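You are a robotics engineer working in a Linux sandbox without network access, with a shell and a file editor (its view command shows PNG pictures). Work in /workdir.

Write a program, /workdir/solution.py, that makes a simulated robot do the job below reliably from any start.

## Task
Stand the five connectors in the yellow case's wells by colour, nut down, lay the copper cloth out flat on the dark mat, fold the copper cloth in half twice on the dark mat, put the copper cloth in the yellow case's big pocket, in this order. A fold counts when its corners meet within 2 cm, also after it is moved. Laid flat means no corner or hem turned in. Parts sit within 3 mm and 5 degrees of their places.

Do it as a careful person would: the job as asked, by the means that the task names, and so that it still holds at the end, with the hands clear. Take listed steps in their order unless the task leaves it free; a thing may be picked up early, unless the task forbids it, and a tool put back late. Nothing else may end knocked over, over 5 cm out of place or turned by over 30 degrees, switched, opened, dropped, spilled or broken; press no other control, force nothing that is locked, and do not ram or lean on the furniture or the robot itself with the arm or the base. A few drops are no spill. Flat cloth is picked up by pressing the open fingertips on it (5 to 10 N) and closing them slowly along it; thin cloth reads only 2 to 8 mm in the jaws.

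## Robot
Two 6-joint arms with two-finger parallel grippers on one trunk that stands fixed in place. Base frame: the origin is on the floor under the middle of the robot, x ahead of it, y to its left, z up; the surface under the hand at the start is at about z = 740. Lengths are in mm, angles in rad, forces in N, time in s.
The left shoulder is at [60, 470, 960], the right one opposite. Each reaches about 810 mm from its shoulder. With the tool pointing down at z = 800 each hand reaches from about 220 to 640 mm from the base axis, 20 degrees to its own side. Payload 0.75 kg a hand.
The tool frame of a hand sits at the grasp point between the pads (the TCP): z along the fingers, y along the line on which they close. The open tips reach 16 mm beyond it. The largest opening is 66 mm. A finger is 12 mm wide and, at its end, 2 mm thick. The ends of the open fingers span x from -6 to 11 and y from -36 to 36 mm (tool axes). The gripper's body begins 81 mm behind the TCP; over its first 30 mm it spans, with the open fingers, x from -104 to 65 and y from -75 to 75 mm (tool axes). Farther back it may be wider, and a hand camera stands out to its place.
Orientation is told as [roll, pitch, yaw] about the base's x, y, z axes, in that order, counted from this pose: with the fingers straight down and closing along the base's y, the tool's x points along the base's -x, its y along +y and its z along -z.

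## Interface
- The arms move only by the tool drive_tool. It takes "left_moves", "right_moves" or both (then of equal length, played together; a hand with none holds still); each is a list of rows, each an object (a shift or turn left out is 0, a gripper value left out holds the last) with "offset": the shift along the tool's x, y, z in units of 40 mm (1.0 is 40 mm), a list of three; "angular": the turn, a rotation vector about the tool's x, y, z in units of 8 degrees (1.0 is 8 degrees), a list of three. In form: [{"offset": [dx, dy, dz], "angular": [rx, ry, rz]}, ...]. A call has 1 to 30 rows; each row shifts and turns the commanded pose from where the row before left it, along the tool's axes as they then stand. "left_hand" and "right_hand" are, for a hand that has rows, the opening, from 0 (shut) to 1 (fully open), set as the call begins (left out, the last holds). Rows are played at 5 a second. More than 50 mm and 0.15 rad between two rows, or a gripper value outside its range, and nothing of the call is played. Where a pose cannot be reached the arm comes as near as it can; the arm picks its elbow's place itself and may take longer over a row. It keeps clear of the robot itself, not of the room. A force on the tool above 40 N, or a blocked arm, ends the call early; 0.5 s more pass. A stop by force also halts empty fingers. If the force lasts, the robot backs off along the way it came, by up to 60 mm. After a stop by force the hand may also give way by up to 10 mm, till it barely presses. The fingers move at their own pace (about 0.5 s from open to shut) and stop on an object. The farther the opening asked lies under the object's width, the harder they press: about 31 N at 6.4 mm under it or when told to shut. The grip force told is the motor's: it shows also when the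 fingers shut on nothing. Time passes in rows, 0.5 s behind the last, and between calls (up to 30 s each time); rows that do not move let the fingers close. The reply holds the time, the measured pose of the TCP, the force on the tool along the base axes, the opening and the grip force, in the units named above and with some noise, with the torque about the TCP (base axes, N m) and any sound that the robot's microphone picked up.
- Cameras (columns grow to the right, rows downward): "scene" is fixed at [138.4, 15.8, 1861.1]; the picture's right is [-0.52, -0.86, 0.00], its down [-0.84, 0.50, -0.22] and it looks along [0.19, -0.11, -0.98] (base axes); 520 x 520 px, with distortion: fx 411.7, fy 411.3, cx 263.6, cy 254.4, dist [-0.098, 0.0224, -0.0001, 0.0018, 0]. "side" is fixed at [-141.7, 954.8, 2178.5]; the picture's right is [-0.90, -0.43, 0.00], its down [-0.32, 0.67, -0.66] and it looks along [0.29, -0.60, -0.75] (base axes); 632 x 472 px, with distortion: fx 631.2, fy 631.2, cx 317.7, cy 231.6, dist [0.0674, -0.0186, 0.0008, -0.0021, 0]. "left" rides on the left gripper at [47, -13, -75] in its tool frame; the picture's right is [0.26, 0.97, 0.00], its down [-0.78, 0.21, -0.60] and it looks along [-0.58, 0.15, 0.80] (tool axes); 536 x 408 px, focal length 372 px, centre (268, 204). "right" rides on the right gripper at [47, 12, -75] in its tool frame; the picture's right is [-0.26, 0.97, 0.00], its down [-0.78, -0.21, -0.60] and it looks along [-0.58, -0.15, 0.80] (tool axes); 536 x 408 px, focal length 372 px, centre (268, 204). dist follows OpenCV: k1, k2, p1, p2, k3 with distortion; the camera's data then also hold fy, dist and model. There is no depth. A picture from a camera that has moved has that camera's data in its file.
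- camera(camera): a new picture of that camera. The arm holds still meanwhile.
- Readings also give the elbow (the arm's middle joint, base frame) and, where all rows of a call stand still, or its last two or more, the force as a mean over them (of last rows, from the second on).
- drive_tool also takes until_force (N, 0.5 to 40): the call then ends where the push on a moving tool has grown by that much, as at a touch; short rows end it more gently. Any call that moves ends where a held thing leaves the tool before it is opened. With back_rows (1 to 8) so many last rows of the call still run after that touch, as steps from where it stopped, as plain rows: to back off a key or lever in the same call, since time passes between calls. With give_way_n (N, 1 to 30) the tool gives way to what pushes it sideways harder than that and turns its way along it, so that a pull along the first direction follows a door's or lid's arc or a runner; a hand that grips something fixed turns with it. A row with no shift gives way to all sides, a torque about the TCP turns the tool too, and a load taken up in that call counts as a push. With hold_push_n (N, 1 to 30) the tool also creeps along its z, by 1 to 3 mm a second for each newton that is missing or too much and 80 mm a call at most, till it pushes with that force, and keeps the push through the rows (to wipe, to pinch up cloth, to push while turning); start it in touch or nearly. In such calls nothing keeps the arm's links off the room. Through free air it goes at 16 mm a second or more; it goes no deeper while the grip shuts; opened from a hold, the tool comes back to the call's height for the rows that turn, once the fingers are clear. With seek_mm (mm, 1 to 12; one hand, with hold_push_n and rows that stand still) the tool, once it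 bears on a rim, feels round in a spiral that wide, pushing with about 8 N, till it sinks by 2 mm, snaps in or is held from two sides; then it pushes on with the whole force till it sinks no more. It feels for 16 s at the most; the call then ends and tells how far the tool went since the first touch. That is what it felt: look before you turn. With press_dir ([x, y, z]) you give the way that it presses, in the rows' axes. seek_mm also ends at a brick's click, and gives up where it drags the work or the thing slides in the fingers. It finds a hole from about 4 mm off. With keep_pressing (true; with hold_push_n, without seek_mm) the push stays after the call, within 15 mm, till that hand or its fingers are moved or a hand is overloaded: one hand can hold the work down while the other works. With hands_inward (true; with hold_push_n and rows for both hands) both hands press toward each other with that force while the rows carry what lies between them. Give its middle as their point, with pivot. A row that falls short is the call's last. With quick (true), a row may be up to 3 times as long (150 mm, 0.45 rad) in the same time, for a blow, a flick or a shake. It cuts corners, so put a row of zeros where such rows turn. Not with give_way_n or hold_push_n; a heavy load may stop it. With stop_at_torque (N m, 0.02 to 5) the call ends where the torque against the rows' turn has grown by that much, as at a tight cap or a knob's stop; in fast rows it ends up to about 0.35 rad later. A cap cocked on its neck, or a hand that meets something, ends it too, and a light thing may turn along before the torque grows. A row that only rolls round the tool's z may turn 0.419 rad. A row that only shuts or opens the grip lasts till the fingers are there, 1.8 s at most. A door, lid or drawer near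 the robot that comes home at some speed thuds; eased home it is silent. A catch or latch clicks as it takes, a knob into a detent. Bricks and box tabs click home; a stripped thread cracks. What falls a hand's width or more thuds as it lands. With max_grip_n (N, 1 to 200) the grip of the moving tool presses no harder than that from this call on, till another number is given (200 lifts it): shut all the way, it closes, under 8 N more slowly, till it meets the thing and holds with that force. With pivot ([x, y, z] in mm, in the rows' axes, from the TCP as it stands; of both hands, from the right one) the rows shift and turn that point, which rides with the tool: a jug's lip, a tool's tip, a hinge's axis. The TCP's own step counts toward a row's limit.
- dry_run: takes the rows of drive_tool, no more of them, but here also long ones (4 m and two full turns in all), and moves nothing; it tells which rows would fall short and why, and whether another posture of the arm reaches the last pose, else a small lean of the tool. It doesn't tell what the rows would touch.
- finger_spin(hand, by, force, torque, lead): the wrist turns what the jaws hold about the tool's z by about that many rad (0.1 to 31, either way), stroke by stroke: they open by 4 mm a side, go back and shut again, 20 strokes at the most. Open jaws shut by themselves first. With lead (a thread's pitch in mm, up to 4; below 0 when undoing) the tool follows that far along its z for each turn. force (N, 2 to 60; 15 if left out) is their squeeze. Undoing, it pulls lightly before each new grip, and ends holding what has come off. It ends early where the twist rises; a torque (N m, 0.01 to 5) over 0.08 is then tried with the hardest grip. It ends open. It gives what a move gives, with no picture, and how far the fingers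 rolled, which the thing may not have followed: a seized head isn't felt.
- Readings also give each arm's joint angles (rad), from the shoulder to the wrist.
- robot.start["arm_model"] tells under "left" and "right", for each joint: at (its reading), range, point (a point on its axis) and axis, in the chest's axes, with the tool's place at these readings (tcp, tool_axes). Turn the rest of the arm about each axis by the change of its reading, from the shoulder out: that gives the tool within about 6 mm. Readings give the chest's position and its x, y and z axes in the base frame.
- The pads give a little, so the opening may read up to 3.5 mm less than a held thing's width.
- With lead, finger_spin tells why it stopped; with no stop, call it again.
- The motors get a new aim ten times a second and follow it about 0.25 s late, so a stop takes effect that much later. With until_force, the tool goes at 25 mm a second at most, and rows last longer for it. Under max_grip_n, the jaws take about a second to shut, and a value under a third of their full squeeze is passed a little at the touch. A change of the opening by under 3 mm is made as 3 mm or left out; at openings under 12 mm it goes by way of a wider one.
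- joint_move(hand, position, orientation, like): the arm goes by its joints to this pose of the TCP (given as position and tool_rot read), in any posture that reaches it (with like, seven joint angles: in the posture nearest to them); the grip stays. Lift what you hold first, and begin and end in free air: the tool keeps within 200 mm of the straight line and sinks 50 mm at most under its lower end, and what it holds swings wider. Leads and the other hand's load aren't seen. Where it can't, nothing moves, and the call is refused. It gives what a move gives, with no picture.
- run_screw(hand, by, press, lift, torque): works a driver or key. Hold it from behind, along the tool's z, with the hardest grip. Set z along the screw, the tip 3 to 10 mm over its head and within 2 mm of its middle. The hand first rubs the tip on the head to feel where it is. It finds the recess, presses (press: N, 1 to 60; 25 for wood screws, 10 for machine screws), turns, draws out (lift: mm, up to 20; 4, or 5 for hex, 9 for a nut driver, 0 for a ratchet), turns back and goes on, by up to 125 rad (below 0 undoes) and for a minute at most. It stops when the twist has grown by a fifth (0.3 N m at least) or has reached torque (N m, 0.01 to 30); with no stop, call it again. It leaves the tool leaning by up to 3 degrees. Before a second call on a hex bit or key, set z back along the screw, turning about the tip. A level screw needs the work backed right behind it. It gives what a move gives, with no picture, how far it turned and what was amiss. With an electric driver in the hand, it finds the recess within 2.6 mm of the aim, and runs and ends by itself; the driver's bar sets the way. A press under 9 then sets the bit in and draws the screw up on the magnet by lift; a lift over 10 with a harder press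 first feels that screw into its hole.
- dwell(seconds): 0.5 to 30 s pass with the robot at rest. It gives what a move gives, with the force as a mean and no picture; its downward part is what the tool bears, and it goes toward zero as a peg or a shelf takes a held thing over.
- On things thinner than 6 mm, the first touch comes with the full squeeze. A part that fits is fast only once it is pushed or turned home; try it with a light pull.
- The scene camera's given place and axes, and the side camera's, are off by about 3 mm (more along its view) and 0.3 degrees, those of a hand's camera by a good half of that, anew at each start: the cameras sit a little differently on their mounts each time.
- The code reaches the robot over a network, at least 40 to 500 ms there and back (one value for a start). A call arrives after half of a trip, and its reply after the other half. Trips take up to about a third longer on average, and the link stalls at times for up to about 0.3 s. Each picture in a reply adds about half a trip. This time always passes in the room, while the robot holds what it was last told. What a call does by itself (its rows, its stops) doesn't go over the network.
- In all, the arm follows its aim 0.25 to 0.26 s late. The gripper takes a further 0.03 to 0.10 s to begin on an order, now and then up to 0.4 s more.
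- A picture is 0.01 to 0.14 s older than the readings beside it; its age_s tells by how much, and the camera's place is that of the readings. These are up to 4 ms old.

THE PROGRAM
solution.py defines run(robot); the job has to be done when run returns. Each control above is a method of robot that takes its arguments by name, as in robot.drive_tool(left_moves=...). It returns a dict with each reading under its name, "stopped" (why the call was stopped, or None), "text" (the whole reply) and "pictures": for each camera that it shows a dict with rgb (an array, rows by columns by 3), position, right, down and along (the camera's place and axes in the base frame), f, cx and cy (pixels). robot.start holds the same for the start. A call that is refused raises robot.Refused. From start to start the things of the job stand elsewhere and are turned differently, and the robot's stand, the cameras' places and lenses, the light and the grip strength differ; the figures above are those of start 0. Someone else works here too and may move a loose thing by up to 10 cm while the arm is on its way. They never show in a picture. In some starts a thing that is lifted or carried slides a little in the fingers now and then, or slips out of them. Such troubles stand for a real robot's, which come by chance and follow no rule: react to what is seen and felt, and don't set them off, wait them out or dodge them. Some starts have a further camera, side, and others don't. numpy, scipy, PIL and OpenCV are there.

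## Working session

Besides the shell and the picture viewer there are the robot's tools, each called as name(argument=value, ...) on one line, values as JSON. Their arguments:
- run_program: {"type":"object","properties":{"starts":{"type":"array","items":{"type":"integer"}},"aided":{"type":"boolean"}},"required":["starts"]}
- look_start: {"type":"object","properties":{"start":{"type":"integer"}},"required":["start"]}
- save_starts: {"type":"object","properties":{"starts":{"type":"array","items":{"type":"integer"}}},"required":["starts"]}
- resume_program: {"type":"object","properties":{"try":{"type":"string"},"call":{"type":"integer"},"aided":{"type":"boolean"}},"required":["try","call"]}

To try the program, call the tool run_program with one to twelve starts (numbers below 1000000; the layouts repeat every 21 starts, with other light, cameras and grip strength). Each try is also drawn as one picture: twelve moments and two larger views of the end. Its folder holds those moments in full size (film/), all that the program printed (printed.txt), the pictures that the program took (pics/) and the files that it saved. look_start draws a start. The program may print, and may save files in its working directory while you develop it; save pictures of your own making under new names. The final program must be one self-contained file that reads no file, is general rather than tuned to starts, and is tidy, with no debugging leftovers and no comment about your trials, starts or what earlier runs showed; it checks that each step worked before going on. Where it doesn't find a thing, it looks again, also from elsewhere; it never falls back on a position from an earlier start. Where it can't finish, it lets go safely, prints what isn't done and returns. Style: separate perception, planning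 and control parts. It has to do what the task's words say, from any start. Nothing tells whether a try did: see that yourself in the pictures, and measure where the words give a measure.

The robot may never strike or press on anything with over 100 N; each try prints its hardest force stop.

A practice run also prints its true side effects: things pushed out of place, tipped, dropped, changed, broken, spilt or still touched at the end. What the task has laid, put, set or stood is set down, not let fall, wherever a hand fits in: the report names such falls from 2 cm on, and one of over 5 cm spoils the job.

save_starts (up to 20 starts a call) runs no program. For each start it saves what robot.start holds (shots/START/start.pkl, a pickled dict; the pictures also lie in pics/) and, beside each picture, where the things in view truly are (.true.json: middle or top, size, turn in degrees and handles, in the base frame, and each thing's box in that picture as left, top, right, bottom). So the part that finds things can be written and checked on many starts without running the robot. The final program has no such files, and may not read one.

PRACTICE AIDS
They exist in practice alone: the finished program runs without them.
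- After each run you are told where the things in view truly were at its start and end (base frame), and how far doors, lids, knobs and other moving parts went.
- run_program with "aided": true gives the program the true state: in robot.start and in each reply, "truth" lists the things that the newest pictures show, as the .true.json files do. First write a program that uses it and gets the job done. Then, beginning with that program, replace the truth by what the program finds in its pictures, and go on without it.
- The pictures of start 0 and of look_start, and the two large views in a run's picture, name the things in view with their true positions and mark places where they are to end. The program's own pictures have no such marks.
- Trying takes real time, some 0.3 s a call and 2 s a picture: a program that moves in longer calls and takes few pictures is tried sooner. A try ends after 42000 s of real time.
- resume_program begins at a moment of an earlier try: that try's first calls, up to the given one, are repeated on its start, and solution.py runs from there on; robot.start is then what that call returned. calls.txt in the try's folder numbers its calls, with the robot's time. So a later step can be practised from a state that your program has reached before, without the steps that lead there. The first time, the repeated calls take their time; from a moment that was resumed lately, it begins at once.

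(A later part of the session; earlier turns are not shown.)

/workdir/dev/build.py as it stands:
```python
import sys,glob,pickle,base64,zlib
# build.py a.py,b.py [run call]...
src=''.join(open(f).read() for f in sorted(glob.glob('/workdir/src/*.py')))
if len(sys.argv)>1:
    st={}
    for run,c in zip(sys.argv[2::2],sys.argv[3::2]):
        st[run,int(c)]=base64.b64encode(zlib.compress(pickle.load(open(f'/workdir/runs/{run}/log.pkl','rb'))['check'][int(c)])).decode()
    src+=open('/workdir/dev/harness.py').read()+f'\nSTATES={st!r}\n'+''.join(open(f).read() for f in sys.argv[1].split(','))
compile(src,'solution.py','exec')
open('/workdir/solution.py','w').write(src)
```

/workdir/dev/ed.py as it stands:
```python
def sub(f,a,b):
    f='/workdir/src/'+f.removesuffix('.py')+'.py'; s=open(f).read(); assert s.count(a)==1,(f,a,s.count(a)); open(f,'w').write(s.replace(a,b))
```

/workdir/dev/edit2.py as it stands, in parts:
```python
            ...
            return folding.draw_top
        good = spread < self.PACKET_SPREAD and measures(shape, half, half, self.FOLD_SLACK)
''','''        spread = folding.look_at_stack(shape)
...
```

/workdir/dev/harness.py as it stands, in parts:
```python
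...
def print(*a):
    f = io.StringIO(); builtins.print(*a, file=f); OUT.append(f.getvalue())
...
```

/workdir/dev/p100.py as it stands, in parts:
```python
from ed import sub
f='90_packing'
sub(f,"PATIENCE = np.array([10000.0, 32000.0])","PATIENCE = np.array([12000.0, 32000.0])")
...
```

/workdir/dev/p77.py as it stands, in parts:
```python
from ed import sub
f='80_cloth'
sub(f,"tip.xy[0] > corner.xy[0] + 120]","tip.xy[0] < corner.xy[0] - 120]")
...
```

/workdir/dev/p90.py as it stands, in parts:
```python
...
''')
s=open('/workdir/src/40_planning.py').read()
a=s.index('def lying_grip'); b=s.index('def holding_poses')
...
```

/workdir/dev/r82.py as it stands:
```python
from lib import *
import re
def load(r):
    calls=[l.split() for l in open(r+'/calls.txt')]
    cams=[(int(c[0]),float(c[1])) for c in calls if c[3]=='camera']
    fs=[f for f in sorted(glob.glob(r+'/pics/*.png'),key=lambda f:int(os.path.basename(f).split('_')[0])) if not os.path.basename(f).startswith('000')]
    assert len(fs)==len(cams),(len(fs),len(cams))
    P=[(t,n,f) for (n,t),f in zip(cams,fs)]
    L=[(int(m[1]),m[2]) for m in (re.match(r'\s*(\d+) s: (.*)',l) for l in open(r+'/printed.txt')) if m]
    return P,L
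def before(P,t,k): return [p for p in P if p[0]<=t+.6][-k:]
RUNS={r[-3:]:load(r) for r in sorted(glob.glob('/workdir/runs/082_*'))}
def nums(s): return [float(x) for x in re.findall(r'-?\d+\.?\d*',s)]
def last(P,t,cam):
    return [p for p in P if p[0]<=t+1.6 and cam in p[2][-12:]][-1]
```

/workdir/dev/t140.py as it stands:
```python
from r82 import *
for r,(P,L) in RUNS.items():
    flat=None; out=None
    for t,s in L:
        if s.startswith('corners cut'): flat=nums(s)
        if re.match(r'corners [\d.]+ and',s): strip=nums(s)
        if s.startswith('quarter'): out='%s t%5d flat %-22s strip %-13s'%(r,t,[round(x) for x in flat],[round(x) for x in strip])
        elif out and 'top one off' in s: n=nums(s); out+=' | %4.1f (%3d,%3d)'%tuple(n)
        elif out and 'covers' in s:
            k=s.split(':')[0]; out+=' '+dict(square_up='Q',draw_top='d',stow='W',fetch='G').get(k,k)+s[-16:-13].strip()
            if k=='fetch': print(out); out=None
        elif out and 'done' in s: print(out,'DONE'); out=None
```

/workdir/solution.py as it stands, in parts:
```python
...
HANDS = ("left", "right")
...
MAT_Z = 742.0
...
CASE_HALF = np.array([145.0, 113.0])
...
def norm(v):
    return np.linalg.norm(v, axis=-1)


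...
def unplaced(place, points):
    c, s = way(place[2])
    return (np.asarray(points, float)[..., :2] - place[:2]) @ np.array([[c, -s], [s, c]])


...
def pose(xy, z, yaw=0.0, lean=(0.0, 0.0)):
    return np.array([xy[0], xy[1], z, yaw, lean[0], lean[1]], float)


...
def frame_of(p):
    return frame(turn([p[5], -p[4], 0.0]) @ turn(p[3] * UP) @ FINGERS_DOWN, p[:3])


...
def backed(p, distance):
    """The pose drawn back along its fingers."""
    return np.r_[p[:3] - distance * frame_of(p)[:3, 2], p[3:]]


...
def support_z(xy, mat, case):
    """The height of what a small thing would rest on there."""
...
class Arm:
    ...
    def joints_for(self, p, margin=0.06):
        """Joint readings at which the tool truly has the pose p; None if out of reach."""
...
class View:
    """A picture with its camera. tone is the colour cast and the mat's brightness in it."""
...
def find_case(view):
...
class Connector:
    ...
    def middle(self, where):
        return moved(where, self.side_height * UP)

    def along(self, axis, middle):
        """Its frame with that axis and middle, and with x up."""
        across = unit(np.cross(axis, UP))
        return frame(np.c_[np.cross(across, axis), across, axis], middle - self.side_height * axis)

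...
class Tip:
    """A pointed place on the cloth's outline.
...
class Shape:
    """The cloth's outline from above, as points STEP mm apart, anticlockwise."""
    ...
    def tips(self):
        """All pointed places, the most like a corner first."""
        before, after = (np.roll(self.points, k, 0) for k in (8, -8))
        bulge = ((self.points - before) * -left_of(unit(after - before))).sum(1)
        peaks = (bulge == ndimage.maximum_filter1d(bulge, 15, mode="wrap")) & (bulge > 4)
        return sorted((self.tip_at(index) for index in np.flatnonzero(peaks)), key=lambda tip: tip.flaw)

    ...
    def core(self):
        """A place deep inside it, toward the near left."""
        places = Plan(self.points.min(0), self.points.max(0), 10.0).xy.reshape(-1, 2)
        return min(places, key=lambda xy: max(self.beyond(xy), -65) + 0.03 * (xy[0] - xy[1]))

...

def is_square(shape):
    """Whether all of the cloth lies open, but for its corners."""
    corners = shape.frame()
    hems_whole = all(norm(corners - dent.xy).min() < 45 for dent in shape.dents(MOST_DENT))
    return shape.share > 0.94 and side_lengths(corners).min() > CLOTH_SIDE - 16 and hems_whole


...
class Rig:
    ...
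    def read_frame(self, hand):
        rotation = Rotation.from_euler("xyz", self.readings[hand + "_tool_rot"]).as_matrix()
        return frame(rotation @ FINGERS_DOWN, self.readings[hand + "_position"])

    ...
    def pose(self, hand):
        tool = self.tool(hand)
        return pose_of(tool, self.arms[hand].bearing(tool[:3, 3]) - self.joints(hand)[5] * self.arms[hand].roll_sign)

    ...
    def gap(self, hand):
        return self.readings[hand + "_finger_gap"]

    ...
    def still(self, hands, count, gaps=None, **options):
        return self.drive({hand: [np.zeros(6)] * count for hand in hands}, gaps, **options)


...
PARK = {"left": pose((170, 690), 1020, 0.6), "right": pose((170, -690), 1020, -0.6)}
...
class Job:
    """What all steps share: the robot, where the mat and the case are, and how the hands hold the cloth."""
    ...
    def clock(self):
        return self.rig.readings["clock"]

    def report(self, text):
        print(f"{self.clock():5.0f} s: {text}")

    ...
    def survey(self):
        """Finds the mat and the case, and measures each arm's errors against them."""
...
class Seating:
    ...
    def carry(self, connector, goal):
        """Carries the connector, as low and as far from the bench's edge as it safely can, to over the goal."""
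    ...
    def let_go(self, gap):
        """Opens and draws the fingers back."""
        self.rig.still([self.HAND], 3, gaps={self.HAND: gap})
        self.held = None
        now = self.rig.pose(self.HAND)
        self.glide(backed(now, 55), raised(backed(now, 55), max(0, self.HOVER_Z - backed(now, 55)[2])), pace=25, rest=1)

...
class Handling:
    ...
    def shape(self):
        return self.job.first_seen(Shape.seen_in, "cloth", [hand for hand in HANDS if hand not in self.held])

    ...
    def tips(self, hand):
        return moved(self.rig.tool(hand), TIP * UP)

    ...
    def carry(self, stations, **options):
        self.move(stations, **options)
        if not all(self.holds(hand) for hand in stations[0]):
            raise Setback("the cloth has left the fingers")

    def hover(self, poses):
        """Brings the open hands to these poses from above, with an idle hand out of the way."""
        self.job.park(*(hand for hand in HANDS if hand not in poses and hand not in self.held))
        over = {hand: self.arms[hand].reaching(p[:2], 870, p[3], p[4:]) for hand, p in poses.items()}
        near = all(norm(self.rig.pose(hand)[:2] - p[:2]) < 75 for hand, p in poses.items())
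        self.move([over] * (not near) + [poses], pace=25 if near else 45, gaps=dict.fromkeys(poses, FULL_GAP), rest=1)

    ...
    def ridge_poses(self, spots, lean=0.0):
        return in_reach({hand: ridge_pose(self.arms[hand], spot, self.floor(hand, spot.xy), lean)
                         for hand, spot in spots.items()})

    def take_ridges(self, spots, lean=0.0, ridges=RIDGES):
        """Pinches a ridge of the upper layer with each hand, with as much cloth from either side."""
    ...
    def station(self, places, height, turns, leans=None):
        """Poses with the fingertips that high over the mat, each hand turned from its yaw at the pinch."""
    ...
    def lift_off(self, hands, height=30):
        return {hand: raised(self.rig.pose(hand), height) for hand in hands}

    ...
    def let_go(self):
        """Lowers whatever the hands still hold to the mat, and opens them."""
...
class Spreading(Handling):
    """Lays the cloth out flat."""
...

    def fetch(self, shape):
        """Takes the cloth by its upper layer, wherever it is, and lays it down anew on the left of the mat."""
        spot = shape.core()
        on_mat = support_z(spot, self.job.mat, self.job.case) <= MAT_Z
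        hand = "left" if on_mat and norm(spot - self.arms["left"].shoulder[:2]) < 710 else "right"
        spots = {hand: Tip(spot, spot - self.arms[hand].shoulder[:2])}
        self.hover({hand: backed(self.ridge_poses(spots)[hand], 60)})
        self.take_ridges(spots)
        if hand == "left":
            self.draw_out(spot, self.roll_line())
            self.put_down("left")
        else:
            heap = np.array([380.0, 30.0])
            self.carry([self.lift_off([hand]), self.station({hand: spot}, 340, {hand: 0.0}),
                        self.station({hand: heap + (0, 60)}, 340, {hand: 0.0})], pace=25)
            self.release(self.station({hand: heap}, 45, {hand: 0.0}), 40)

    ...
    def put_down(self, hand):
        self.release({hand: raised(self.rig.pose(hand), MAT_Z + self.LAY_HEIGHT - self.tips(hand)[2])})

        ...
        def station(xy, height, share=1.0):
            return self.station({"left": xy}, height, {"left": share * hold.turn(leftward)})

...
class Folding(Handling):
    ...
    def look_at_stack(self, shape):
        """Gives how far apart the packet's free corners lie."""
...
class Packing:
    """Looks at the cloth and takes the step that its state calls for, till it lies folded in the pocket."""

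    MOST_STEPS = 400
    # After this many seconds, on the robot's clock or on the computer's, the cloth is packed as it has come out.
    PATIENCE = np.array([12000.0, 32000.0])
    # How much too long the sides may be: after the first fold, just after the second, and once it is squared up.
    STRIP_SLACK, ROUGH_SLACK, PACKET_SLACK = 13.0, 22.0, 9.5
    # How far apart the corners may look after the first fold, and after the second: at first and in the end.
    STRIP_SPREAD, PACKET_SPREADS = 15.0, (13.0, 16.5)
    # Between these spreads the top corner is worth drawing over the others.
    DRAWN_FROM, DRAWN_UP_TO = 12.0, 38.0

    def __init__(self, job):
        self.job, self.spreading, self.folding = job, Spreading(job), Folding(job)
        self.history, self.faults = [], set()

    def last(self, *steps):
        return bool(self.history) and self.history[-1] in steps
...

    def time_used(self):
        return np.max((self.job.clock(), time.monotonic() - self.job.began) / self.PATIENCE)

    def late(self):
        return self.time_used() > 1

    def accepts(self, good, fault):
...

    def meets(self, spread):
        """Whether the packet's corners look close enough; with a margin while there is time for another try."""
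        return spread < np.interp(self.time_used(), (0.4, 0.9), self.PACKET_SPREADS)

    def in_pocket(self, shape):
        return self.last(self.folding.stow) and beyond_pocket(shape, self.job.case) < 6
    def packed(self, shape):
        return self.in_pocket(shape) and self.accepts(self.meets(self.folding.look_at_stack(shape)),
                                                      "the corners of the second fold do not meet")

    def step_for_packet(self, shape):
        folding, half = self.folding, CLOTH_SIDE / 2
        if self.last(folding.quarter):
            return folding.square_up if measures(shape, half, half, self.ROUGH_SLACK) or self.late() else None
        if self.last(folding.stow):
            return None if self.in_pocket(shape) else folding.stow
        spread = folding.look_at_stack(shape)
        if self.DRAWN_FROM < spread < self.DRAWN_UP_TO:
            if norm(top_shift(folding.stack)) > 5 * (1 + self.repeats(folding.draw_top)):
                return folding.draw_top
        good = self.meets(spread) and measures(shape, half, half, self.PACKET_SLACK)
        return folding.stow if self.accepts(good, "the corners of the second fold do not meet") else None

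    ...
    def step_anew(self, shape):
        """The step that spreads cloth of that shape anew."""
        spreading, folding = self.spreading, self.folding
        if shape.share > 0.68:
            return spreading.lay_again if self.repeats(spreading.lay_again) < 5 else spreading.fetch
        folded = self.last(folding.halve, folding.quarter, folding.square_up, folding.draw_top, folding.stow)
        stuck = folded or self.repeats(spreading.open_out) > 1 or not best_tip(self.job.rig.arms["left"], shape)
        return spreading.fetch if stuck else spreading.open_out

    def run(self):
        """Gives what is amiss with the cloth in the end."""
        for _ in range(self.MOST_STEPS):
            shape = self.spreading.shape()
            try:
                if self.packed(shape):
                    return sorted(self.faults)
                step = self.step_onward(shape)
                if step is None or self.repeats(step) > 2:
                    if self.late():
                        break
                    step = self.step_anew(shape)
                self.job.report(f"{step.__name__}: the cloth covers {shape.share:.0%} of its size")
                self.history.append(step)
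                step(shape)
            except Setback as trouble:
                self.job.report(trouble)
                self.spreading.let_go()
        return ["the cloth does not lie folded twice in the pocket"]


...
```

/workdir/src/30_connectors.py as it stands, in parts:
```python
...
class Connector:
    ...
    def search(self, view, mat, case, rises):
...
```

```bash
cd /workdir; grep -n "class Arm" -A105 src/10_geometry.py; grep -n "def support_z" -A14 src/*.py; grep -n "POCKET_\|CASE_HALF\|CASE_RIM" src/10_geometry.py
```

```text
181:class Arm:
182-    """Kinematics of one arm, and the errors by which it differs from its readings.
183-
184-    errors: six joint offsets, a shift of the shoulder, a twist of the camera on its mount.
185-    """
186-
187-    JOINTS = [0, 1, 3, 4, 5, 6]
188-    ERROR_SPREAD = np.array([0.03, 0.02, 0.02, 0.06, 0.04, 0.06, 8, 8, 6,
189-                             0.004, 0.004, 0.004, 2, 2, 2])
190-
191-    def __init__(self, model, chest):
192-        def pick(key):
193-            return np.array(model[key], float)[self.JOINTS]
194-
195-        self.zero, self.limits = pick("at"), pick("range")
196-        self.axes, self.points = unit(pick("axis")), pick("point") + chest
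197-        axes = Rotation.from_matrix(np.array(model["tool_axes"]).T).as_matrix()
198-        self.tool = frame(axes, np.array(model["tcp"]) + chest)
199-        self.shoulder = self.points[1]
200-        self.hand_length = norm(self.points[4] - self.tool[:3, 3])
201-        self.span = norm(self.points[2] - self.points[1]) + norm(self.points[4] - self.points[2])
202-        self.roll_sign = np.sign(self.axes[5] @ self.tool[:3, 2])
203-        self.errors = np.zeros(15)
204-
205-    def chain(self, q):
206-        """Tool frame at the joint angles q, and the joints' axes and points there."""
207-        rotation, shift = np.eye(3), np.zeros(3)
208-        axes, points = np.empty((6, 3)), np.empty((6, 3))
209-        for j in range(6):
210-            axes[j], points[j] = rotation @ self.axes[j], rotation @ self.points[j] + shift
211-            rotation = rotation @ turn(self.axes[j] * (q[j] - self.zero[j]))
212-            shift = points[j] - rotation @ self.points[j]
213-        return frame(rotation, shift) @ self.tool, axes, points
214-
215-    def correction(self, q, errors=None):
216-        """Takes a frame on the hand from where it is read to where it truly is."""
217-        errors = self.errors if errors is None else errors
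218-        out = self.chain(q + errors[:6])[0] @ np.linalg.inv(self.chain(q)[0])
219-        out[:3, 3] += errors[6:9]
220-        return out
221-
222-    def true_camera(self, q, read_frame, errors=None):
223-        errors = self.errors if errors is None else errors
224-        return self.correction(q, errors) @ read_frame @ twist(errors[9:])
225-
226-    def bearing(self, xy):
227-        return heading(np.asarray(xy)[:2] - self.shoulder[:2])
228-
229-    def joints_for(self, p, margin=0.06):
230-        """Joint readings at which the tool truly has the pose p; None if out of reach."""
231-        goal = frame_of(p)
232-        goal[:3, 3] -= self.errors[6:9]
233-        wrist = goal[:3, 3] - self.hand_length * goal[:3, 2]
234-        if norm(wrist - self.shoulder) > self.span - 40 * margin - 1:
235-            return None
236-        bearing = self.bearing(wrist)
237-        q = np.array([bearing * self.axes[0, 2], 0.1, 1.7, 0.0, 1.2,
238-                      wrap(bearing - p[3]) * self.roll_sign])
239-        for _ in range(40):
240-            now, axes, points = self.chain(q)
241-            miss = np.r_[(goal[:3, 3] - now[:3, 3]) / 300, rotvec_of(goal[:3, :3] @ now[:3, :3].T)]
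242-            if norm(miss) < 2e-4:
243-                q = q - self.errors[:6]
244-                inside = (q > self.limits[:, 0] + margin) & (q < self.limits[:, 1] - margin)
245-                return q if inside.all() and q[4] > 0.12 else None
246-            jacobian = np.vstack([np.cross(axes, now[:3, 3] - points).T / 300, axes.T])
247-            step = np.linalg.solve(jacobian.T @ jacobian + 1e-5 * np.eye(6), jacobian.T @ miss)
248-            q = q + step * min(1.0, 0.5 / np.abs(step).max())
249-        return None
250-
251-    def slack(self, p):
252-        """How much farther the arm could stretch in that pose."""
253-        return self.span - norm(moved(frame_of(p), -self.hand_length * UP) - self.errors[6:9] - self.shoulder)
254-
255-    def takes(self, p):
256-        """Whether the arm has the pose with room to spare, off the robot's own plate and with the wrist bent."""
257-        tips = moved(frame_of(p), TIP * UP)
258-        if self.slack(p) < 14 or p[4] > most_lean_ahead(tips, p[3]) + 1e-6:
259-            return False
260-        q = self.joints_for(p)
261-        return q is not None and q[4] > 0.22 and abs(q[3]) < 1.5
262-
263-    def reaching(self, xy, z, yaw, lean=(0.0, 0.0)):
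264-        """A pose with the fingertips there, as near to that yaw and lean as the arm allows."""
265-        bearing = self.bearing(xy)
266-        for turn_share, lean_share in itertools.product((1.0, 0.8, 0.5, 0.0), np.linspace(1, 0, 13)):
267-            facing = bearing + turn_share * (yaw - bearing)
268-            for more in np.arange(0, 1.35, 0.03):
269-                leaning = lean_share * np.asarray(lean) + more * way(bearing)
270-                leaning[0] = min(leaning[0], most_lean_ahead(at_height(xy, z), facing))
271-                p = by_tips(pose(xy, z, facing, leaning))
272-                if self.takes(p):
273-                    return p
274-                if self.slack(p) > 60:
275-                    break
276-        raise Setback("a place is out of reach")
src/10_geometry.py:162:def support_z(xy, mat, case):
src/10_geometry.py-163-    """The height of what a small thing would rest on there."""
src/10_geometry.py-164-    on_case = unplaced(case, xy)
src/10_geometry.py-165-    if (np.abs(on_case - POCKET_MIDDLE) < POCKET_HALF).all():
src/10_geometry.py-166-        return POCKET_Z
src/10_geometry.py-167-    if (np.abs(on_case) < CASE_HALF).all():
src/10_geometry.py-168-        return RING_Z
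src/10_geometry.py-169-    return MAT_Z if (np.abs(unplaced(mat, xy)) < MAT_HALF).all() else TABLE_Z
src/10_geometry.py-170-
src/10_geometry.py-171-
src/10_geometry.py-172-def most_lean_ahead(tips, yaw):
src/10_geometry.py-173-    """How far the fingers may lean along x there before the gripper nears the robot's plate."""
src/10_geometry.py-174-    return (tips[0] - 244 - 13 * abs(np.sin(yaw)) + 0.6 * max(0.0, tips[2] - 765)) / 103
src/10_geometry.py-175-
src/10_geometry.py-176-
33:CASE_HALF = np.array([145.0, 113.0])
34:CASE_RIM_Z = 774.0
35:POCKET_MIDDLE = np.array([30.5, 0.0])
36:POCKET_HALF = np.array([111.5, 110.0])
37:POCKET_Z = 744.0
165:    if (np.abs(on_case - POCKET_MIDDLE) < POCKET_HALF).all():
166:        return POCKET_Z
167:    if (np.abs(on_case) < CASE_HALF).all():
```

```bash
cd /workdir/runs; cat 091_start283/pics/875_scene.json | head -c 500; echo; cat > /tmp/m.py <<'EOF'
import glob,re,cv2,numpy as np,json
def pics(r,cam): return sorted((int(re.search(r'/(\d+)_',f[len(r):])[1]),f) for f in glob.glob(r+'/pics/*_%s.png'%cam))
def times(r): return {int(l.split()[0]):float(l.split()[1]) for l in open(r+'/calls.txt')}
def tile(fs,T,w=250):
    o=[]
    for n,f in fs:
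        im=cv2.resize(cv2.imread(f),(w,w)); cv2.putText(im,'%d t%d'%(n,T.get(n,0)),(3,14),0,0.5,(0,255,255),1); o.append(im)
    while len(o)%6: o.append(np.zeros_like(o[0]))
    return np.vstack([np.hstack(o[i:i+6]) for i in range(0,len(o),6)])
r='091_start285'; T=times(r); P=pics(r,'scene')
# when did the yellow blob move?
last=None
for n,f in P:
    im=cv2.imread(f); h=cv2.cvtColor(im,cv2.COLOR_BGR2HSV); m=((h[...,0]>19)&(h[...,0]<30)&(h[...,1]>200)&(h[...,2]>60)).astype(np.uint8)
    k,l,s,c=cv2.connectedComponentsWithStats(m); i=1+s[1:,4].argmax(); c=c[i]
    if s[i,4]>2500 and (last is None or np.hypot(*(c-last))>2.0): print(n,T.get(n),c.round(),s[i,4]); last=c
r2='091_start283'; T2=times(r2)
a=tile([p for p in P if 5100<T.get(p[0],0)<6230][-18:],T)
b=tile([p for p in pics(r2,'scene') if 1500<T2.get(p[0],0)<1900][:6]+[p for p in pics(r2,'left') if 1590<T2.get(p[0],0)<1900][:6],T2)
cv2.imwrite('/tmp/m.png',np.vstack([a,b]))
EOF
python3 /tmp/m.py | head -30
```

```text
0 None [292. 207.] 5147
352 578.8 [298. 222.] 2516
378 616.7 [292. 207.] 5147
455 749.5 [299. 221.] 2663
499 822.0 [292. 206.] 5102
1027 1764.3 [299. 220.] 2747
1068 1856.5 [292. 206.] 5108
1239 2136.7 [298. 222.] 2517
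1265 2195.6 [292. 206.] 5091
1912 3380.5 [299. 221.] 2651
1955 3443.4 [292. 206.] 5122
2286 4046.4 [298. 222.] 2530
2329 4130.1 [292. 206.] 5097
2545 4513.9 [300. 219.] 2815
2605 4644.0 [292. 206.] 5118
2712 4845.8 [299. 221.] 2640
2731 4868.4 [292. 206.] 5127
3061 5470.7 [297. 222.] 2524
3086 5523.3 [292. 206.] 5114
3362 6001.9 [285. 208.] 5177
3387 6049.9 [276. 240.] 5678
3432 6127.0 [283. 243.] 4322
3435 6130.5 [276. 238.] 5263
3470 6205.6 [273. 239.] 5654
3493 6253.2 [282. 244.] 4190
3517 6292.1 [275. 238.] 5328
4836 8661.8 [273. 240.] 5668
4876 8731.1 [283. 243.] 4091
4918 8799.8 [277. 237.] 4990
4946 8857.0 [275. 236.] 5021cat: 091_start283/pics/875_scene.json: No such file or directory
```

View /tmp/m.png

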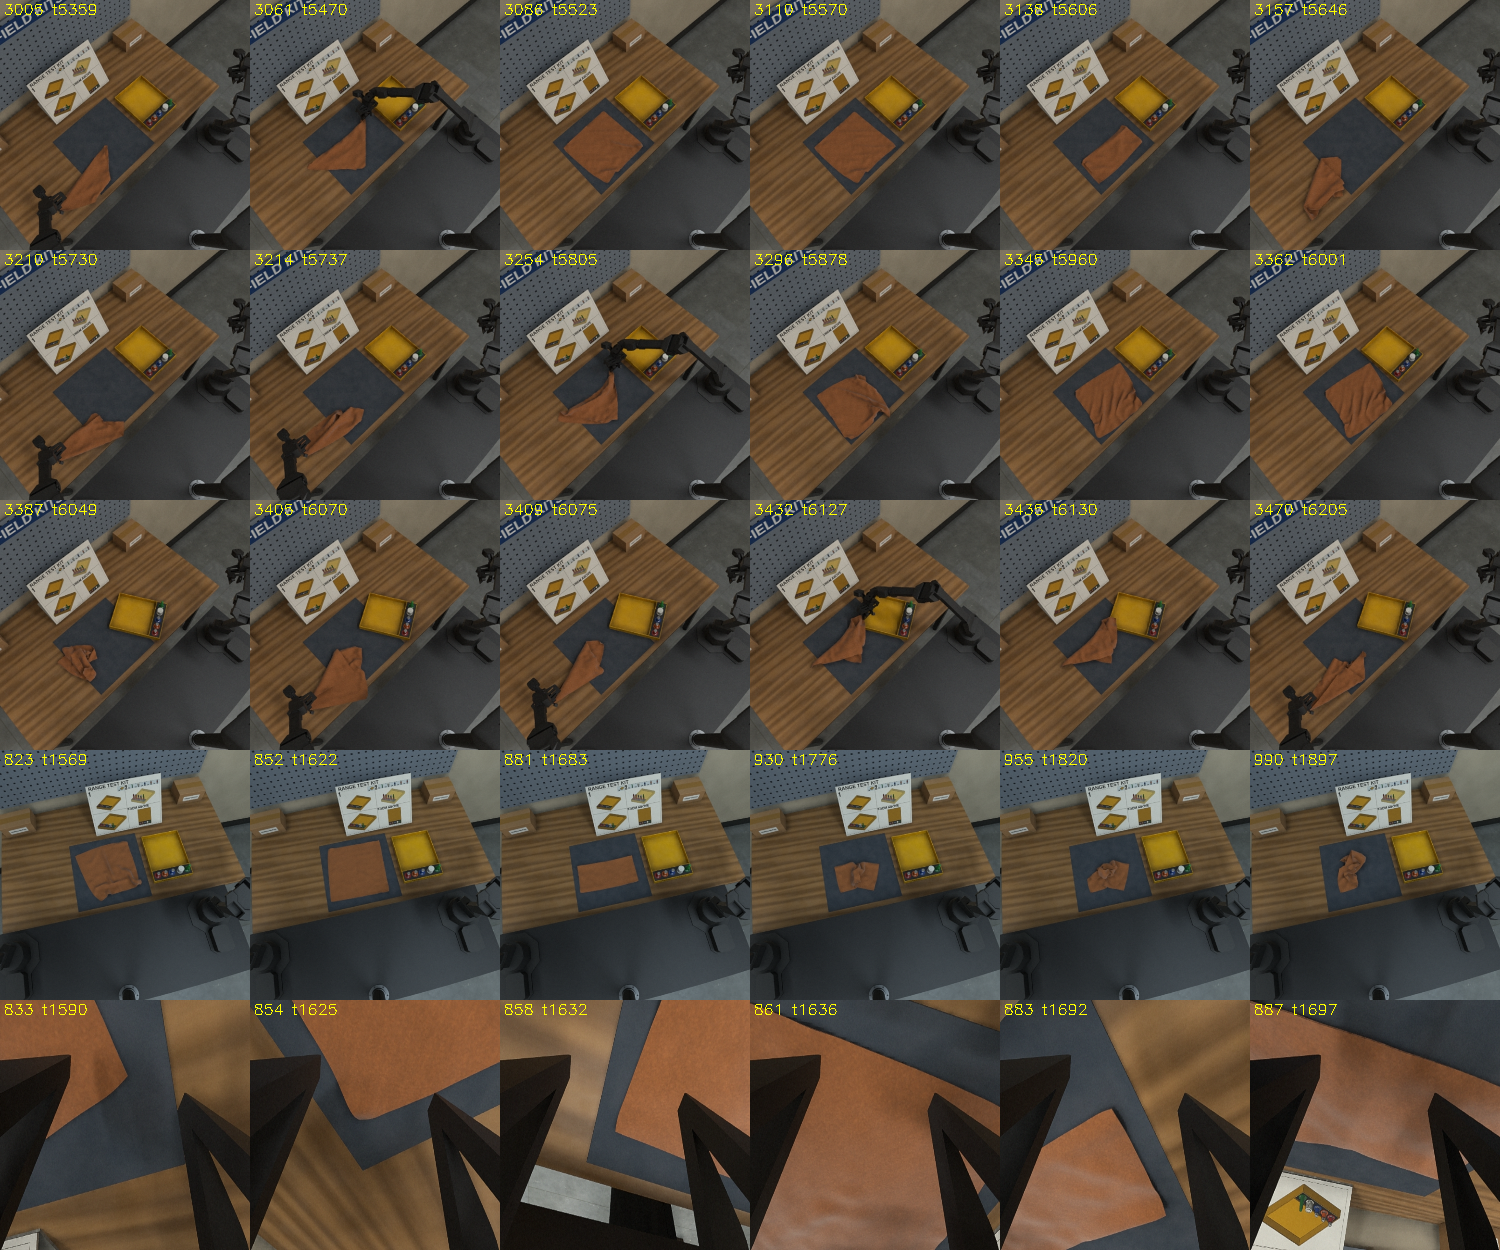

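```bash
cd /workdir/dev; cat > p101.py <<'EOF'
from ed import sub
sub('40_planning','''def is_square(shape):''','''def crowds(shape, case):
    """Whether the cloth lies so near the case that fingers at its hem could take the case's wall along."""
    return norm(np.maximum(np.abs(unplaced(case, shape.points)) - CASE_HALF, 0)).min() < 45


def is_square(shape):''')
sub('80_cloth','''    def fetch(self, shape):
        """Takes the cloth by its upper layer, wherever it is, and lays it down anew on the left of the mat."""
        spot = shape.core()
        on_mat = support_z(spot, self.job.mat, self.job.case) <= MAT_Z
        hand = "left" if on_mat and norm(spot - self.arms["left"].shoulder[:2]) < 710 else "right"
        spots = {hand: Tip(spot, spot - self.arms[hand].shoulder[:2])}
        self.hover({hand: backed(self.ridge_poses(spots)[hand], 60)})
        self.take_ridges(spots)
        if hand == "left":
''','''    def take_upper_layer(self, hand, spot):
        spots = {hand: Tip(spot, spot - self.arms[hand].shoulder[:2])}
        self.hover({hand: backed(self.ridge_poses(spots)[hand], 60)})
        self.take_ridges(spots)

    def tow(self, shape):
        """Draws cloth that does not lift along the mat and over its left edge."""
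        self.take_upper_layer("left", shape.core())
        self.carry([self.lift_off(["left"], 20), self.station({"left": np.array([400.0, 470.0])}, 25, {"left": 0.0})],
                   pace=12)
        self.put_down("left")

    def fetch(self, shape):
        """Takes the cloth by its upper layer, wherever it is, and lays it down anew on the left of the mat."""
        spot = shape.core()
        on_mat = support_z(spot, self.job.mat, self.job.case) <= MAT_Z
        hand = "left" if on_mat and norm(spot - self.arms["left"].shoulder[:2]) < 710 else "right"
        self.take_upper_layer(hand, spot)
        if hand == "left":
''')
sub('90_packing','''        spreading, folding = self.spreading, self.folding
        if shape.share > 0.68:''','''        spreading, folding = self.spreading, self.folding
        if crowds(shape, self.job.case):
            return spreading.fetch
        if shape.share > 0.68:''')
EOF
PYTHONPATH=. python3 p101.py
cat > /tmp/mk.py <<'EOF'
import glob,pickle,sys,numpy as np
src=''.join(open(f).read() for f in sorted(glob.glob('/workdir/src/*.py')))
s=pickle.load(open('/workdir/shots/283/start.pkl','rb'))
def plain(x):
    if isinstance(x,dict): return {k:plain(v) for k,v in x.items()}
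    if isinstance(x,(list,tuple,np.ndarray)): return [plain(v) for v in x]
    return x.item() if isinstance(x,np.generic) else x
base={k:plain(v) for k,v in s.items() if k not in('pictures','truth','text')}
src+='\nBASE=%r\n'%base+'''
def begin(robot):
    for k,v in BASE.items(): robot.start.setdefault(k,v)
    robot.start['pictures']={'scene':None}
    job=Job(robot); job.rig.still(HANDS,1); job.rig.aims={h:job.rig.read_frame(h) for h in HANDS}
    return job
def truth(job):
    r=job.rig.robot.camera(camera='scene')
    print([t for t in r.get('truth',[]) if 'cloth' in str(t)[:60]])
'''+open(sys.argv[1]).read()
compile(src,'s','exec'); open('/workdir/solution.py','w').write(src)
EOF
cat > e90.py <<'EOF'
def run(robot):
    job=begin(robot); job.survey(); sp=Spreading(job); truth(job)
    print('STATE',[job.rig.arms[h].errors.round(5).tolist() for h in HANDS],job.mat.tolist(),job.case.tolist(),job.rig.scene_twist.tolist())
    for step in (sp.tow,sp.fetch):
        sh=sp.shape(); job.report(f'{step.__name__} {sh.middle.round()} {sh.share:.2f}')
        try: step(sh); job.report('ok')
        except Setback as t:
            job.report(f"{t} tips {sp.tips('left').round()} gap {job.rig.gap('left')} F {job.rig.readings['left_wrist_force']}"); truth(job); sp.let_go()
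    sh=sp.shape(); job.report(f'end {sh.middle.round()} {sh.share:.2f}')
EOF
```

```text
(no output)
```

save_starts(starts=[283])

```text
shots/283: start.pkl, pics/000_scene.true.json, pics/000_right.true.json, pics/000_left.true.json, pics/000_side.true.json
```

```bash
cd /workdir; cp old/solution_091.py solution.py; for d in runs/091_start*; do echo $d $(stat -c %y $d/solution.py | cut -c12-19) $(stat -c %y $d/printed.txt | cut -c12-19) $(stat -c %y $d/film.png | cut -c12-19) $(tail -1 $d/calls.txt); done
python3 - <<'EOF'
import glob,re,collections
C=collections.Counter(); mx=[]
for f in sorted(glob.glob('/workdir/runs/091_*/printed.txt')):
    L=[l.split(' s: ',1) for l in open(f) if ' s: ' in l]
    if '283' in f: L=[l for l in L if int(l[0])<1650]
    if '285' in f: L=[l for l in L if int(l[0])<5880]
    out=[]; run=0; best=0; prevstep=False
    for i,(t,l) in enumerate(L):
        m=re.match(r'(\w+): the cloth',l)
        if m:
            C[m[1]]+=1
            nxt=L[i+1][1] if i+1<len(L) else ''
            bad=not re.match(r'\w+: the cloth|corners|done',nxt); run=run+1 if bad else 0; best=max(best,run)
            if bad: C['!'+nxt.strip()[:32]]+=1
        m=re.match(r'corners ([\d.]+) mm apart',l)
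        if m: out.append(m[1]+L[i+1][1][0].upper()+('|' if L[i+1][1][:3] in('fet','don') else ''))
    print(f[-15:-12],best,' '.join(out))
print(C)
EOF
cd dev; timeout 100 python3 t140.py 2>&1 | tail -70 | cut -c1-170
```

```text
runs/091_start280 05:35:46 08:47:16 00:00:00 3621 5830.1 s drive_tool
runs/091_start281 05:36:02 08:25:23 00:00:00 3224 5146.3 s drive_tool
runs/091_start282 05:36:02 07:18:30 00:00:00 1917 3431.6 s drive_tool
runs/091_start283 05:36:00 12:41:38 00:00:00 6200 12041.2 s camera
runs/091_start284 05:35:46 05:54:35 00:00:00 426 679.4 s drive_tool
runs/091_start285 05:35:47 11:33:02 00:00:00 6760 12094.4 s camera
runs/091_start286 05:36:02 08:13:27 00:00:00 3021 4821.2 s drive_tool
runs/091_start287 05:35:46 05:57:50 00:00:00 514 849.6 s drive_tool
runs/091_start288 05:36:02 07:06:31 00:00:00 1764 2919.2 s drive_tool
runs/091_start289 05:35:59 06:11:28 00:00:00 796 1223.7 s drive_tool
runs/091_start290 05:35:46 07:58:54 00:00:00 2240 4699.8 s drive_tool
runs/091_start291 05:35:45 05:57:30 00:00:00 466 833.0 s drive_tool
280 1 28.5D 31.2F| 31.1D 24.3F| 23.3D 31.5F| 15.2D 15.9F| 23.6D 23.4F| 15.8D 10.6S 8.3D|
281 2 31.3D 6.1S 25.6D 13.0F| 22.8D 26.4F| 26.0D 10.4F| 37.8D 29.4D 31.0D 12.9D 6.3S 5.8D|
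282 1 17.6D 17.8F| 16.7D 12.2F| 21.0D 15.6F| 9.6S 11.9D|
283 2 27.6D 26.7D
284 0 18.3D 11.5S 10.2D|
285 1 15.5D 22.0F| 18.2D 15.3F| 26.0D 18.6F| 28.7D 21.2D 20.2F|
286 2 41.8F| 24.6D 19.1F| 22.1D 16.6F| 44.1F| 18.0D 9.0S 11.1D|
287 1 12.1S 7.4D|
288 2 4.6S 3.3D|
289 2 33.0D 16.9D 8.4S 7.8D|
290 2 38.5F| 30.9D 17.4F| 17.0D 10.6S 3.4D|
291 0 12.5S 3.3D|
Counter({'open_out': 91, 'halve': 57, 'smooth': 55, 'fetch': 50, 'lay_again': 44, 'quarter': 40, 'square_up': 34, 'draw_top': 32, 'turn_over': 25, 'stow': 13, '!no second corner shows': 9, '!the cloth has left the fingers': 6, '!the cloth is out of reach': 4, '!the way is blocked': 3, '!stopped in row 4 (left hand): th': 2, '!': 2, '!stopped in row 16 (left hand): t': 2, '!stopped in row 20 (right hand): ': 1, '!stopped in row 12 (left hand): t': 1, '!stopped in row 7 (left hand): th': 1, '!a corner is not where it was': 1, '!the fingers get no hold on the c': 1})
252 t 2002 flat [0, 5, 0, 6]           strip [13, 9]       Q26 | 40.2 ( 37,-14) G26
252 t 4113 flat [5, 1, 2, 4]           strip [8, 11]       Q27 | 36.6 ( 29, -2) d27 | 23.6 ( 19,  2) G27
252 t 4632 flat [2, 0, 5, 1]           strip [4, 2]        Q27 | 27.8 ( 27, -5) d27 | 22.5 ( 21,  1) G27
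252 t 5646 flat [2, 0, 1, 1]           strip [15, 9]       Q25 | 21.6 (  6,-20) d26 | 10.3 ( -1, -6) W26 |  6.9 (  4, -5) DONE
253 t  496 flat [2, 5, 0, 1]           strip [8, 5]        Q27 | 24.9 ( 17,-16) d27 | 23.9 ( 14,-19) G28
253 t 1322 flat [5, 0, 1, 1]           strip [4, 5]        Q26 | 14.5 (  5, -9) d27 | 17.9 ( -5, -6) G27
253 t 2363 flat [4, 4, 4, 8]           strip [14, 14]      Q26 G40
253 t 4942 flat [4, 0, 1, 3]           strip [3, 10]       Q26 | 31.6 ( -6,-23) d27 | 26.6 ( -9,-21) G27
253 t 5713 flat [7, 0, 0, 0]           strip [4, 14]       Q27 |  8.1 ( -1, -7) W27 |  6.7 ( -3, -5) DONE
254 t 2131 flat [7, 0, 6, 0]           strip [3, 9]        Q27 | 48.6 (  5,-39) G28
254 t 7679 flat [2, 5, 4, 5]           strip [11, 10]      Q27 | 28.0 ( 26,  6) d27 | 19.5 ( -6, -3) G27
255 t 1669 flat [8, 1, 0, 6]           strip [8, 4]        Q27 | 25.6 ( 11,-22) d27 | 12.9 (  1,-13) G27
255 t 2213 flat [1, 2, 1, 1]           strip [8, 4]        Q26 | 20.8 ( 12,-16) d26 | 18.7 (  8,-17) G27
255 t 2629 flat [1, 1, 0, 4]           strip [6, 4]        G27
255 t 3339 flat [2, 0, 0, 0]           strip [8, 3]        Q27 | 12.5 (  8, -5) d27 | 12.2 (  1, -9) W27 |  9.9 (  2, -9) DONE
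256 t 3766 flat [1, 1, 2, 2]           strip [13, 7]       G28
256 t 4247 flat [7, 3, 1, 2]           strip [9, 12]       Q26 | 16.0 ( 14, -4) d27 | 12.4 ( 11, -6) W27 |  8.6 (  2, -8) DONE
257 t 1420 flat [4, 1, 1, 1]           strip [8, 12]       Q27 | 10.9 (  7, -7) W27 | 14.0 ( -3, -9) G24
257 t 2573 flat [2, 0, 3, 1]           strip [4, 4]        Q25 | 19.7 ( 15,-13) d26 |  6.1 (  2, -3) W26 |  9.0 (  0, -8) DONE
258 t 1657 flat [1, 0, 0, 5]           strip [12, 3]       Q27 | 33.1 (  9,-31) d27 | 31.5 (  1,-26) G27
258 t 2074 flat [3, 1, 1, 2]           strip [12, 9]       Q27 | 22.8 ( 18,-13) d27 | 17.9 ( 14,-11) G27
258 t 3192 flat [1, 0, 6, 2]           strip [3, 7]        G27
258 t 3531 flat [9, 4, 1, 4]           strip [4, 8]        Q27 | 11.3 (  5,-10) W27 |  9.5 (  2, -9) DONE
259 t  838 flat [0, 3, 2, 6]           strip [8, 5]        Q26 | 24.9 ( 22, -5) d27 | 15.6 (  5,-14) G27
259 t 2128 flat [4, 1, 3, 0]           strip [8, 12]       Q26 | 25.6 (  6,-21) d25 | 29.3 ( -7,-19) G27
259 t 6488 flat [0, 1, 2, 5]           strip [6, 7]        Q26 | 31.5 ( 25,-15) d26 | 28.3 ( 22,-18) G28
259 t 8230 flat [2, 3, 2, 2]           strip [4, 7]        Q26 | 17.1 ( 16, -4) d26 | 10.4 ( 10, -2) W26 |  6.6 (  5, -3) DONE
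260 t 1766 flat [0, 0, 0, 1]           strip [15, 6]       Q27 | 23.8 ( 22, -9) d26 | 13.2 (  4,-12) G27
260 t 4463 flat [9, 2, 5, 5]           strip [4, 8]        Q27 | 20.8 ( 16, -8) d27 |  9.7 (  1, -9) G27
260 t 9546 flat [0, 5, 0, 2]           strip [3, 3]        Q27 | 40.0 ( 10,-30) G28
260 t10016 flat [6, 1, 2, 3]           strip [8, 16]       Q27 | 46.6 ( 45, 10) W27 | 47.0 ( 45, 13) DONE
261 t  773 flat [3, 0, 0, 2]           strip [7, 4]        Q27 | 24.7 (  1,-24) d26 | 17.3 (  2,-14) G27
261 t 1210 flat [2, 1, 0, 0]           strip [6, 4]        Q28 | 25.5 ( -5,-16) d28 | 23.5 ( -7,-10) G28
261 t 1866 flat [0, 1, 1, 3]           strip [11, 5]       Q28 | 23.1 (  7,-11) d28 | 26.7 (  9, -4) G28
261 t 2379 flat [2, 1, 4, 2]           strip [3, 6]        Q27 | 13.4 (  2,-10) G27
261 t 6306 flat [0, 0, 3, 2]           strip [4, 2]        Q26 | 18.9 (  2,-17) d26 | 17.9 ( -1,-15) G27
261 t 6974 flat [2, 4, 2, 4]           strip [6, 4]        Q26 | 24.6 ( 24,  1) d27 |  6.9 (  5,  0) W27 |  9.7 (  8, -5) DONE
262 t 2862 flat [1, 4, 0, 5]           strip [7, 4]        Q28 | 25.9 ( 18, -9) d28 | 24.4 (  8, -5) G27
262 t 3808 flat [5, 2, 2, 3]           strip [4, 10]       Q26 | 29.3 ( 25,  2) d27 | 15.7 ( 15, -1) G27
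262 t 5124 flat [1, 2, 0, 4]           strip [15, 7]       Q26 | 28.5 (  7,-27) d26 | 17.7 (  1,-17) G27
262 t 6278 flat [1, 0, 0, 4]           strip [7, 3]        Q28 | 31.1 ( 21, -4) d27 | 14.7 (  3, -5) G27
262 t 7318 flat [1, 0, 0, 2]           strip [4, 7]        Q26 | 13.2 (  1,-13) d27 | 10.6 ( -2, -9) W27 | 11.6 ( -4,-10) DONE
263 t  810 flat [1, 4, 0, 2]           strip [3, 4]        Q27 | 30.1 ( 28,  7) d27 |  8.9 (  7,  4) W27 W25 | 10.3 (  1,-10) DONE
```

```bash
cd /workdir/dev; cat > p102.py <<'EOF'
from ed import sub
f='90_packing'
sub(f,'''    MOST_STEPS = 400
''','''    MOST_STEPS = 400
    # After so many steps running have gone wrong, the cloth is towed clear, and at last it is left alone.
    TOWED_AFTER, MOST_SETBACKS = 4, 20
''')
sub(f,"13.0, 22.0, 9.5","13.0, 22.0, 13.0")
sub(f,'''    # How far apart the corners may look after the first fold, and after the second: at first and in the end.
    STRIP_SPREAD, PACKET_SPREADS = 15.0, (13.0, 16.5)
''','''    # How far apart the corners may look: after the first fold, after the second, and in the pocket.
    STRIP_SPREAD, PACKET_SPREAD, STOWED_SPREAD = 15.0, 18.0, 14.5
''')
sub(f,"self.history, self.faults = [], set()","self.history, self.faults, self.setbacks = [], set(), 0")
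sub(f,'''    def time_used(self):
        return np.max((self.job.clock(), time.monotonic() - self.job.began) / self.PATIENCE)

    def late(self):
        return self.time_used() > 1
''','''    def late(self):
        return np.any((self.job.clock(), time.monotonic() - self.job.began) > self.PATIENCE)
''')
sub(f,'''    def meets(self, spread):
        """Whether the packet's corners look close enough; with a margin while there is time for another try."""
        return spread < np.interp(self.time_used(), (0.4, 0.9), self.PACKET_SPREADS)

''','')
sub(f,"self.meets(self.folding.look_at_stack(shape)),","self.folding.look_at_stack(shape) < self.STOWED_SPREAD,")
sub(f,"good = self.meets(spread) and","good = spread < self.PACKET_SPREAD and")
sub(f,'''            return spreading.fetch
        if shape.share > 0.68:''','''            return spreading.fetch
        if self.setbacks >= self.TOWED_AFTER and not self.last(spreading.tow):
            return spreading.tow
        if shape.share > 0.68:''')
sub(f,'''                    if self.late():
                        break''','''                    if self.late() or self.setbacks >= self.MOST_SETBACKS:
                        break''')
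sub(f,'''                step(shape)
            except Setback as trouble:
''','''                step(shape)
                self.setbacks = 0
            except Setback as trouble:
                self.setbacks += 1
''')
EOF
PYTHONPATH=. python3 p102.py; python3 lint.py | grep -v "unused local"; python3 build.py; cp ../solution.py ../old/solution_092_long.py; rm -rf ../old/src_092; cp -r ../src ../old/src_092
cat > /tmp/chk.py <<'EOF'
import sys,pickle,types,numpy as np,time
sys.path.insert(0,'/workdir'); import solution as S
s=pickle.load(open('/workdir/shots/283/start.pkl','rb'))
class R:
    class Refused(Exception): pass
    start=s
job=S.Job(R()); job.mat=np.array([430,-30,0.]); job.case=S.find_case(S.View(s['pictures']['scene'],None)); print('case',job.case)
P=S.Packing(job); print('late',P.late()); job.rig.readings['clock']=13000; print('late',P.late()); job.rig.readings['clock']=0
def sq(x,y,h): return S.Shape(np.vstack([np.linspace(a,b,100) for a,b in zip([(x-h,y-h),(x+h,y-h),(x+h,y+h),(x-h,y+h)],[(x+h,y-h),(x+h,y+h),(x-h,y+h),(x-h,y-h)])]))
for y in (-11,-50,-70): print(y,S.crowds(sq(432,y,160),job.case),P.step_anew(sq(432,y,160)).__name__)
P.setbacks=4; heap=sq(460,-30,70); print(P.step_anew(heap).__name__)
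sp=P.spreading; rig=job.rig; now={'left':rig.pose('left'),'right':S.PARK['right']}
def glide(paths,**k):
    for h,p in paths.items():
        for q in p: assert rig.arms[h].joints_for(q,0.0) is not None,(h,q)
        now[h]=np.array(p[-1]); print(h,now[h].round(2))
rig.glide=glide; rig.pose=lambda h:now[h].copy(); rig.tool=lambda h:S.frame_of(now[h]); rig.gap=lambda h:2.0; rig.drive=lambda *a,**k:None
sp.tow(heap); print('tow ran',job.held)
EOF
python3 /tmp/chk.py | tail -32
sed -i 's/PATIENCE = np.array(\[12000.0, 32000.0\])/PATIENCE = np.array([4100.0, 8400.0])/' ../solution.py; diff ../solution.py ../old/solution_092_long.py; rm -rf ../__pycache__
```

```text
attrs? set()
long lines 0 of 2781
case [ 4.38465779e+02 -3.73224357e+02  1.72528654e-02]
late False
late True
-11 False lay_again
-50 False lay_again
-70 True fetch
tow
left [ 4.5108e+02 -1.8860e+01  8.1885e+02 -9.0000e-01  1.7000e-01 -2.1000e-01]
left [ 4.5608e+02 -2.5100e+01  7.8993e+02 -9.0000e-01  1.7000e-01 -2.1000e-01]
left [ 4.5775e+02 -2.7190e+01  7.8030e+02 -9.0000e-01  1.7000e-01 -2.1000e-01]
left [ 4.6046e+02 -3.0570e+01  7.7302e+02 -9.0000e-01  1.7000e-01 -2.1000e-01]
left [ 4.6046e+02 -3.0570e+01  7.6402e+02 -9.0000e-01  1.7000e-01 -2.1000e-01]
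left [ 4.6046e+02 -3.0570e+01  7.5902e+02 -9.0000e-01  1.7000e-01 -2.1000e-01]
left [400.  470.  784.4  -0.9   0.    0. ]
left [400.  470.  787.   -0.9   0.    0. ]
left [400.  470.  780.   -0.9   0.    0. ]
left [400.  470.  775.   -0.9   0.    0. ]
left [400.  470.  845.   -0.9   0.    0. ]
tow ran {}
2655c2655
<     PATIENCE = np.array([4100.0, 8400.0])
---
>     PATIENCE = np.array([12000.0, 32000.0])
```

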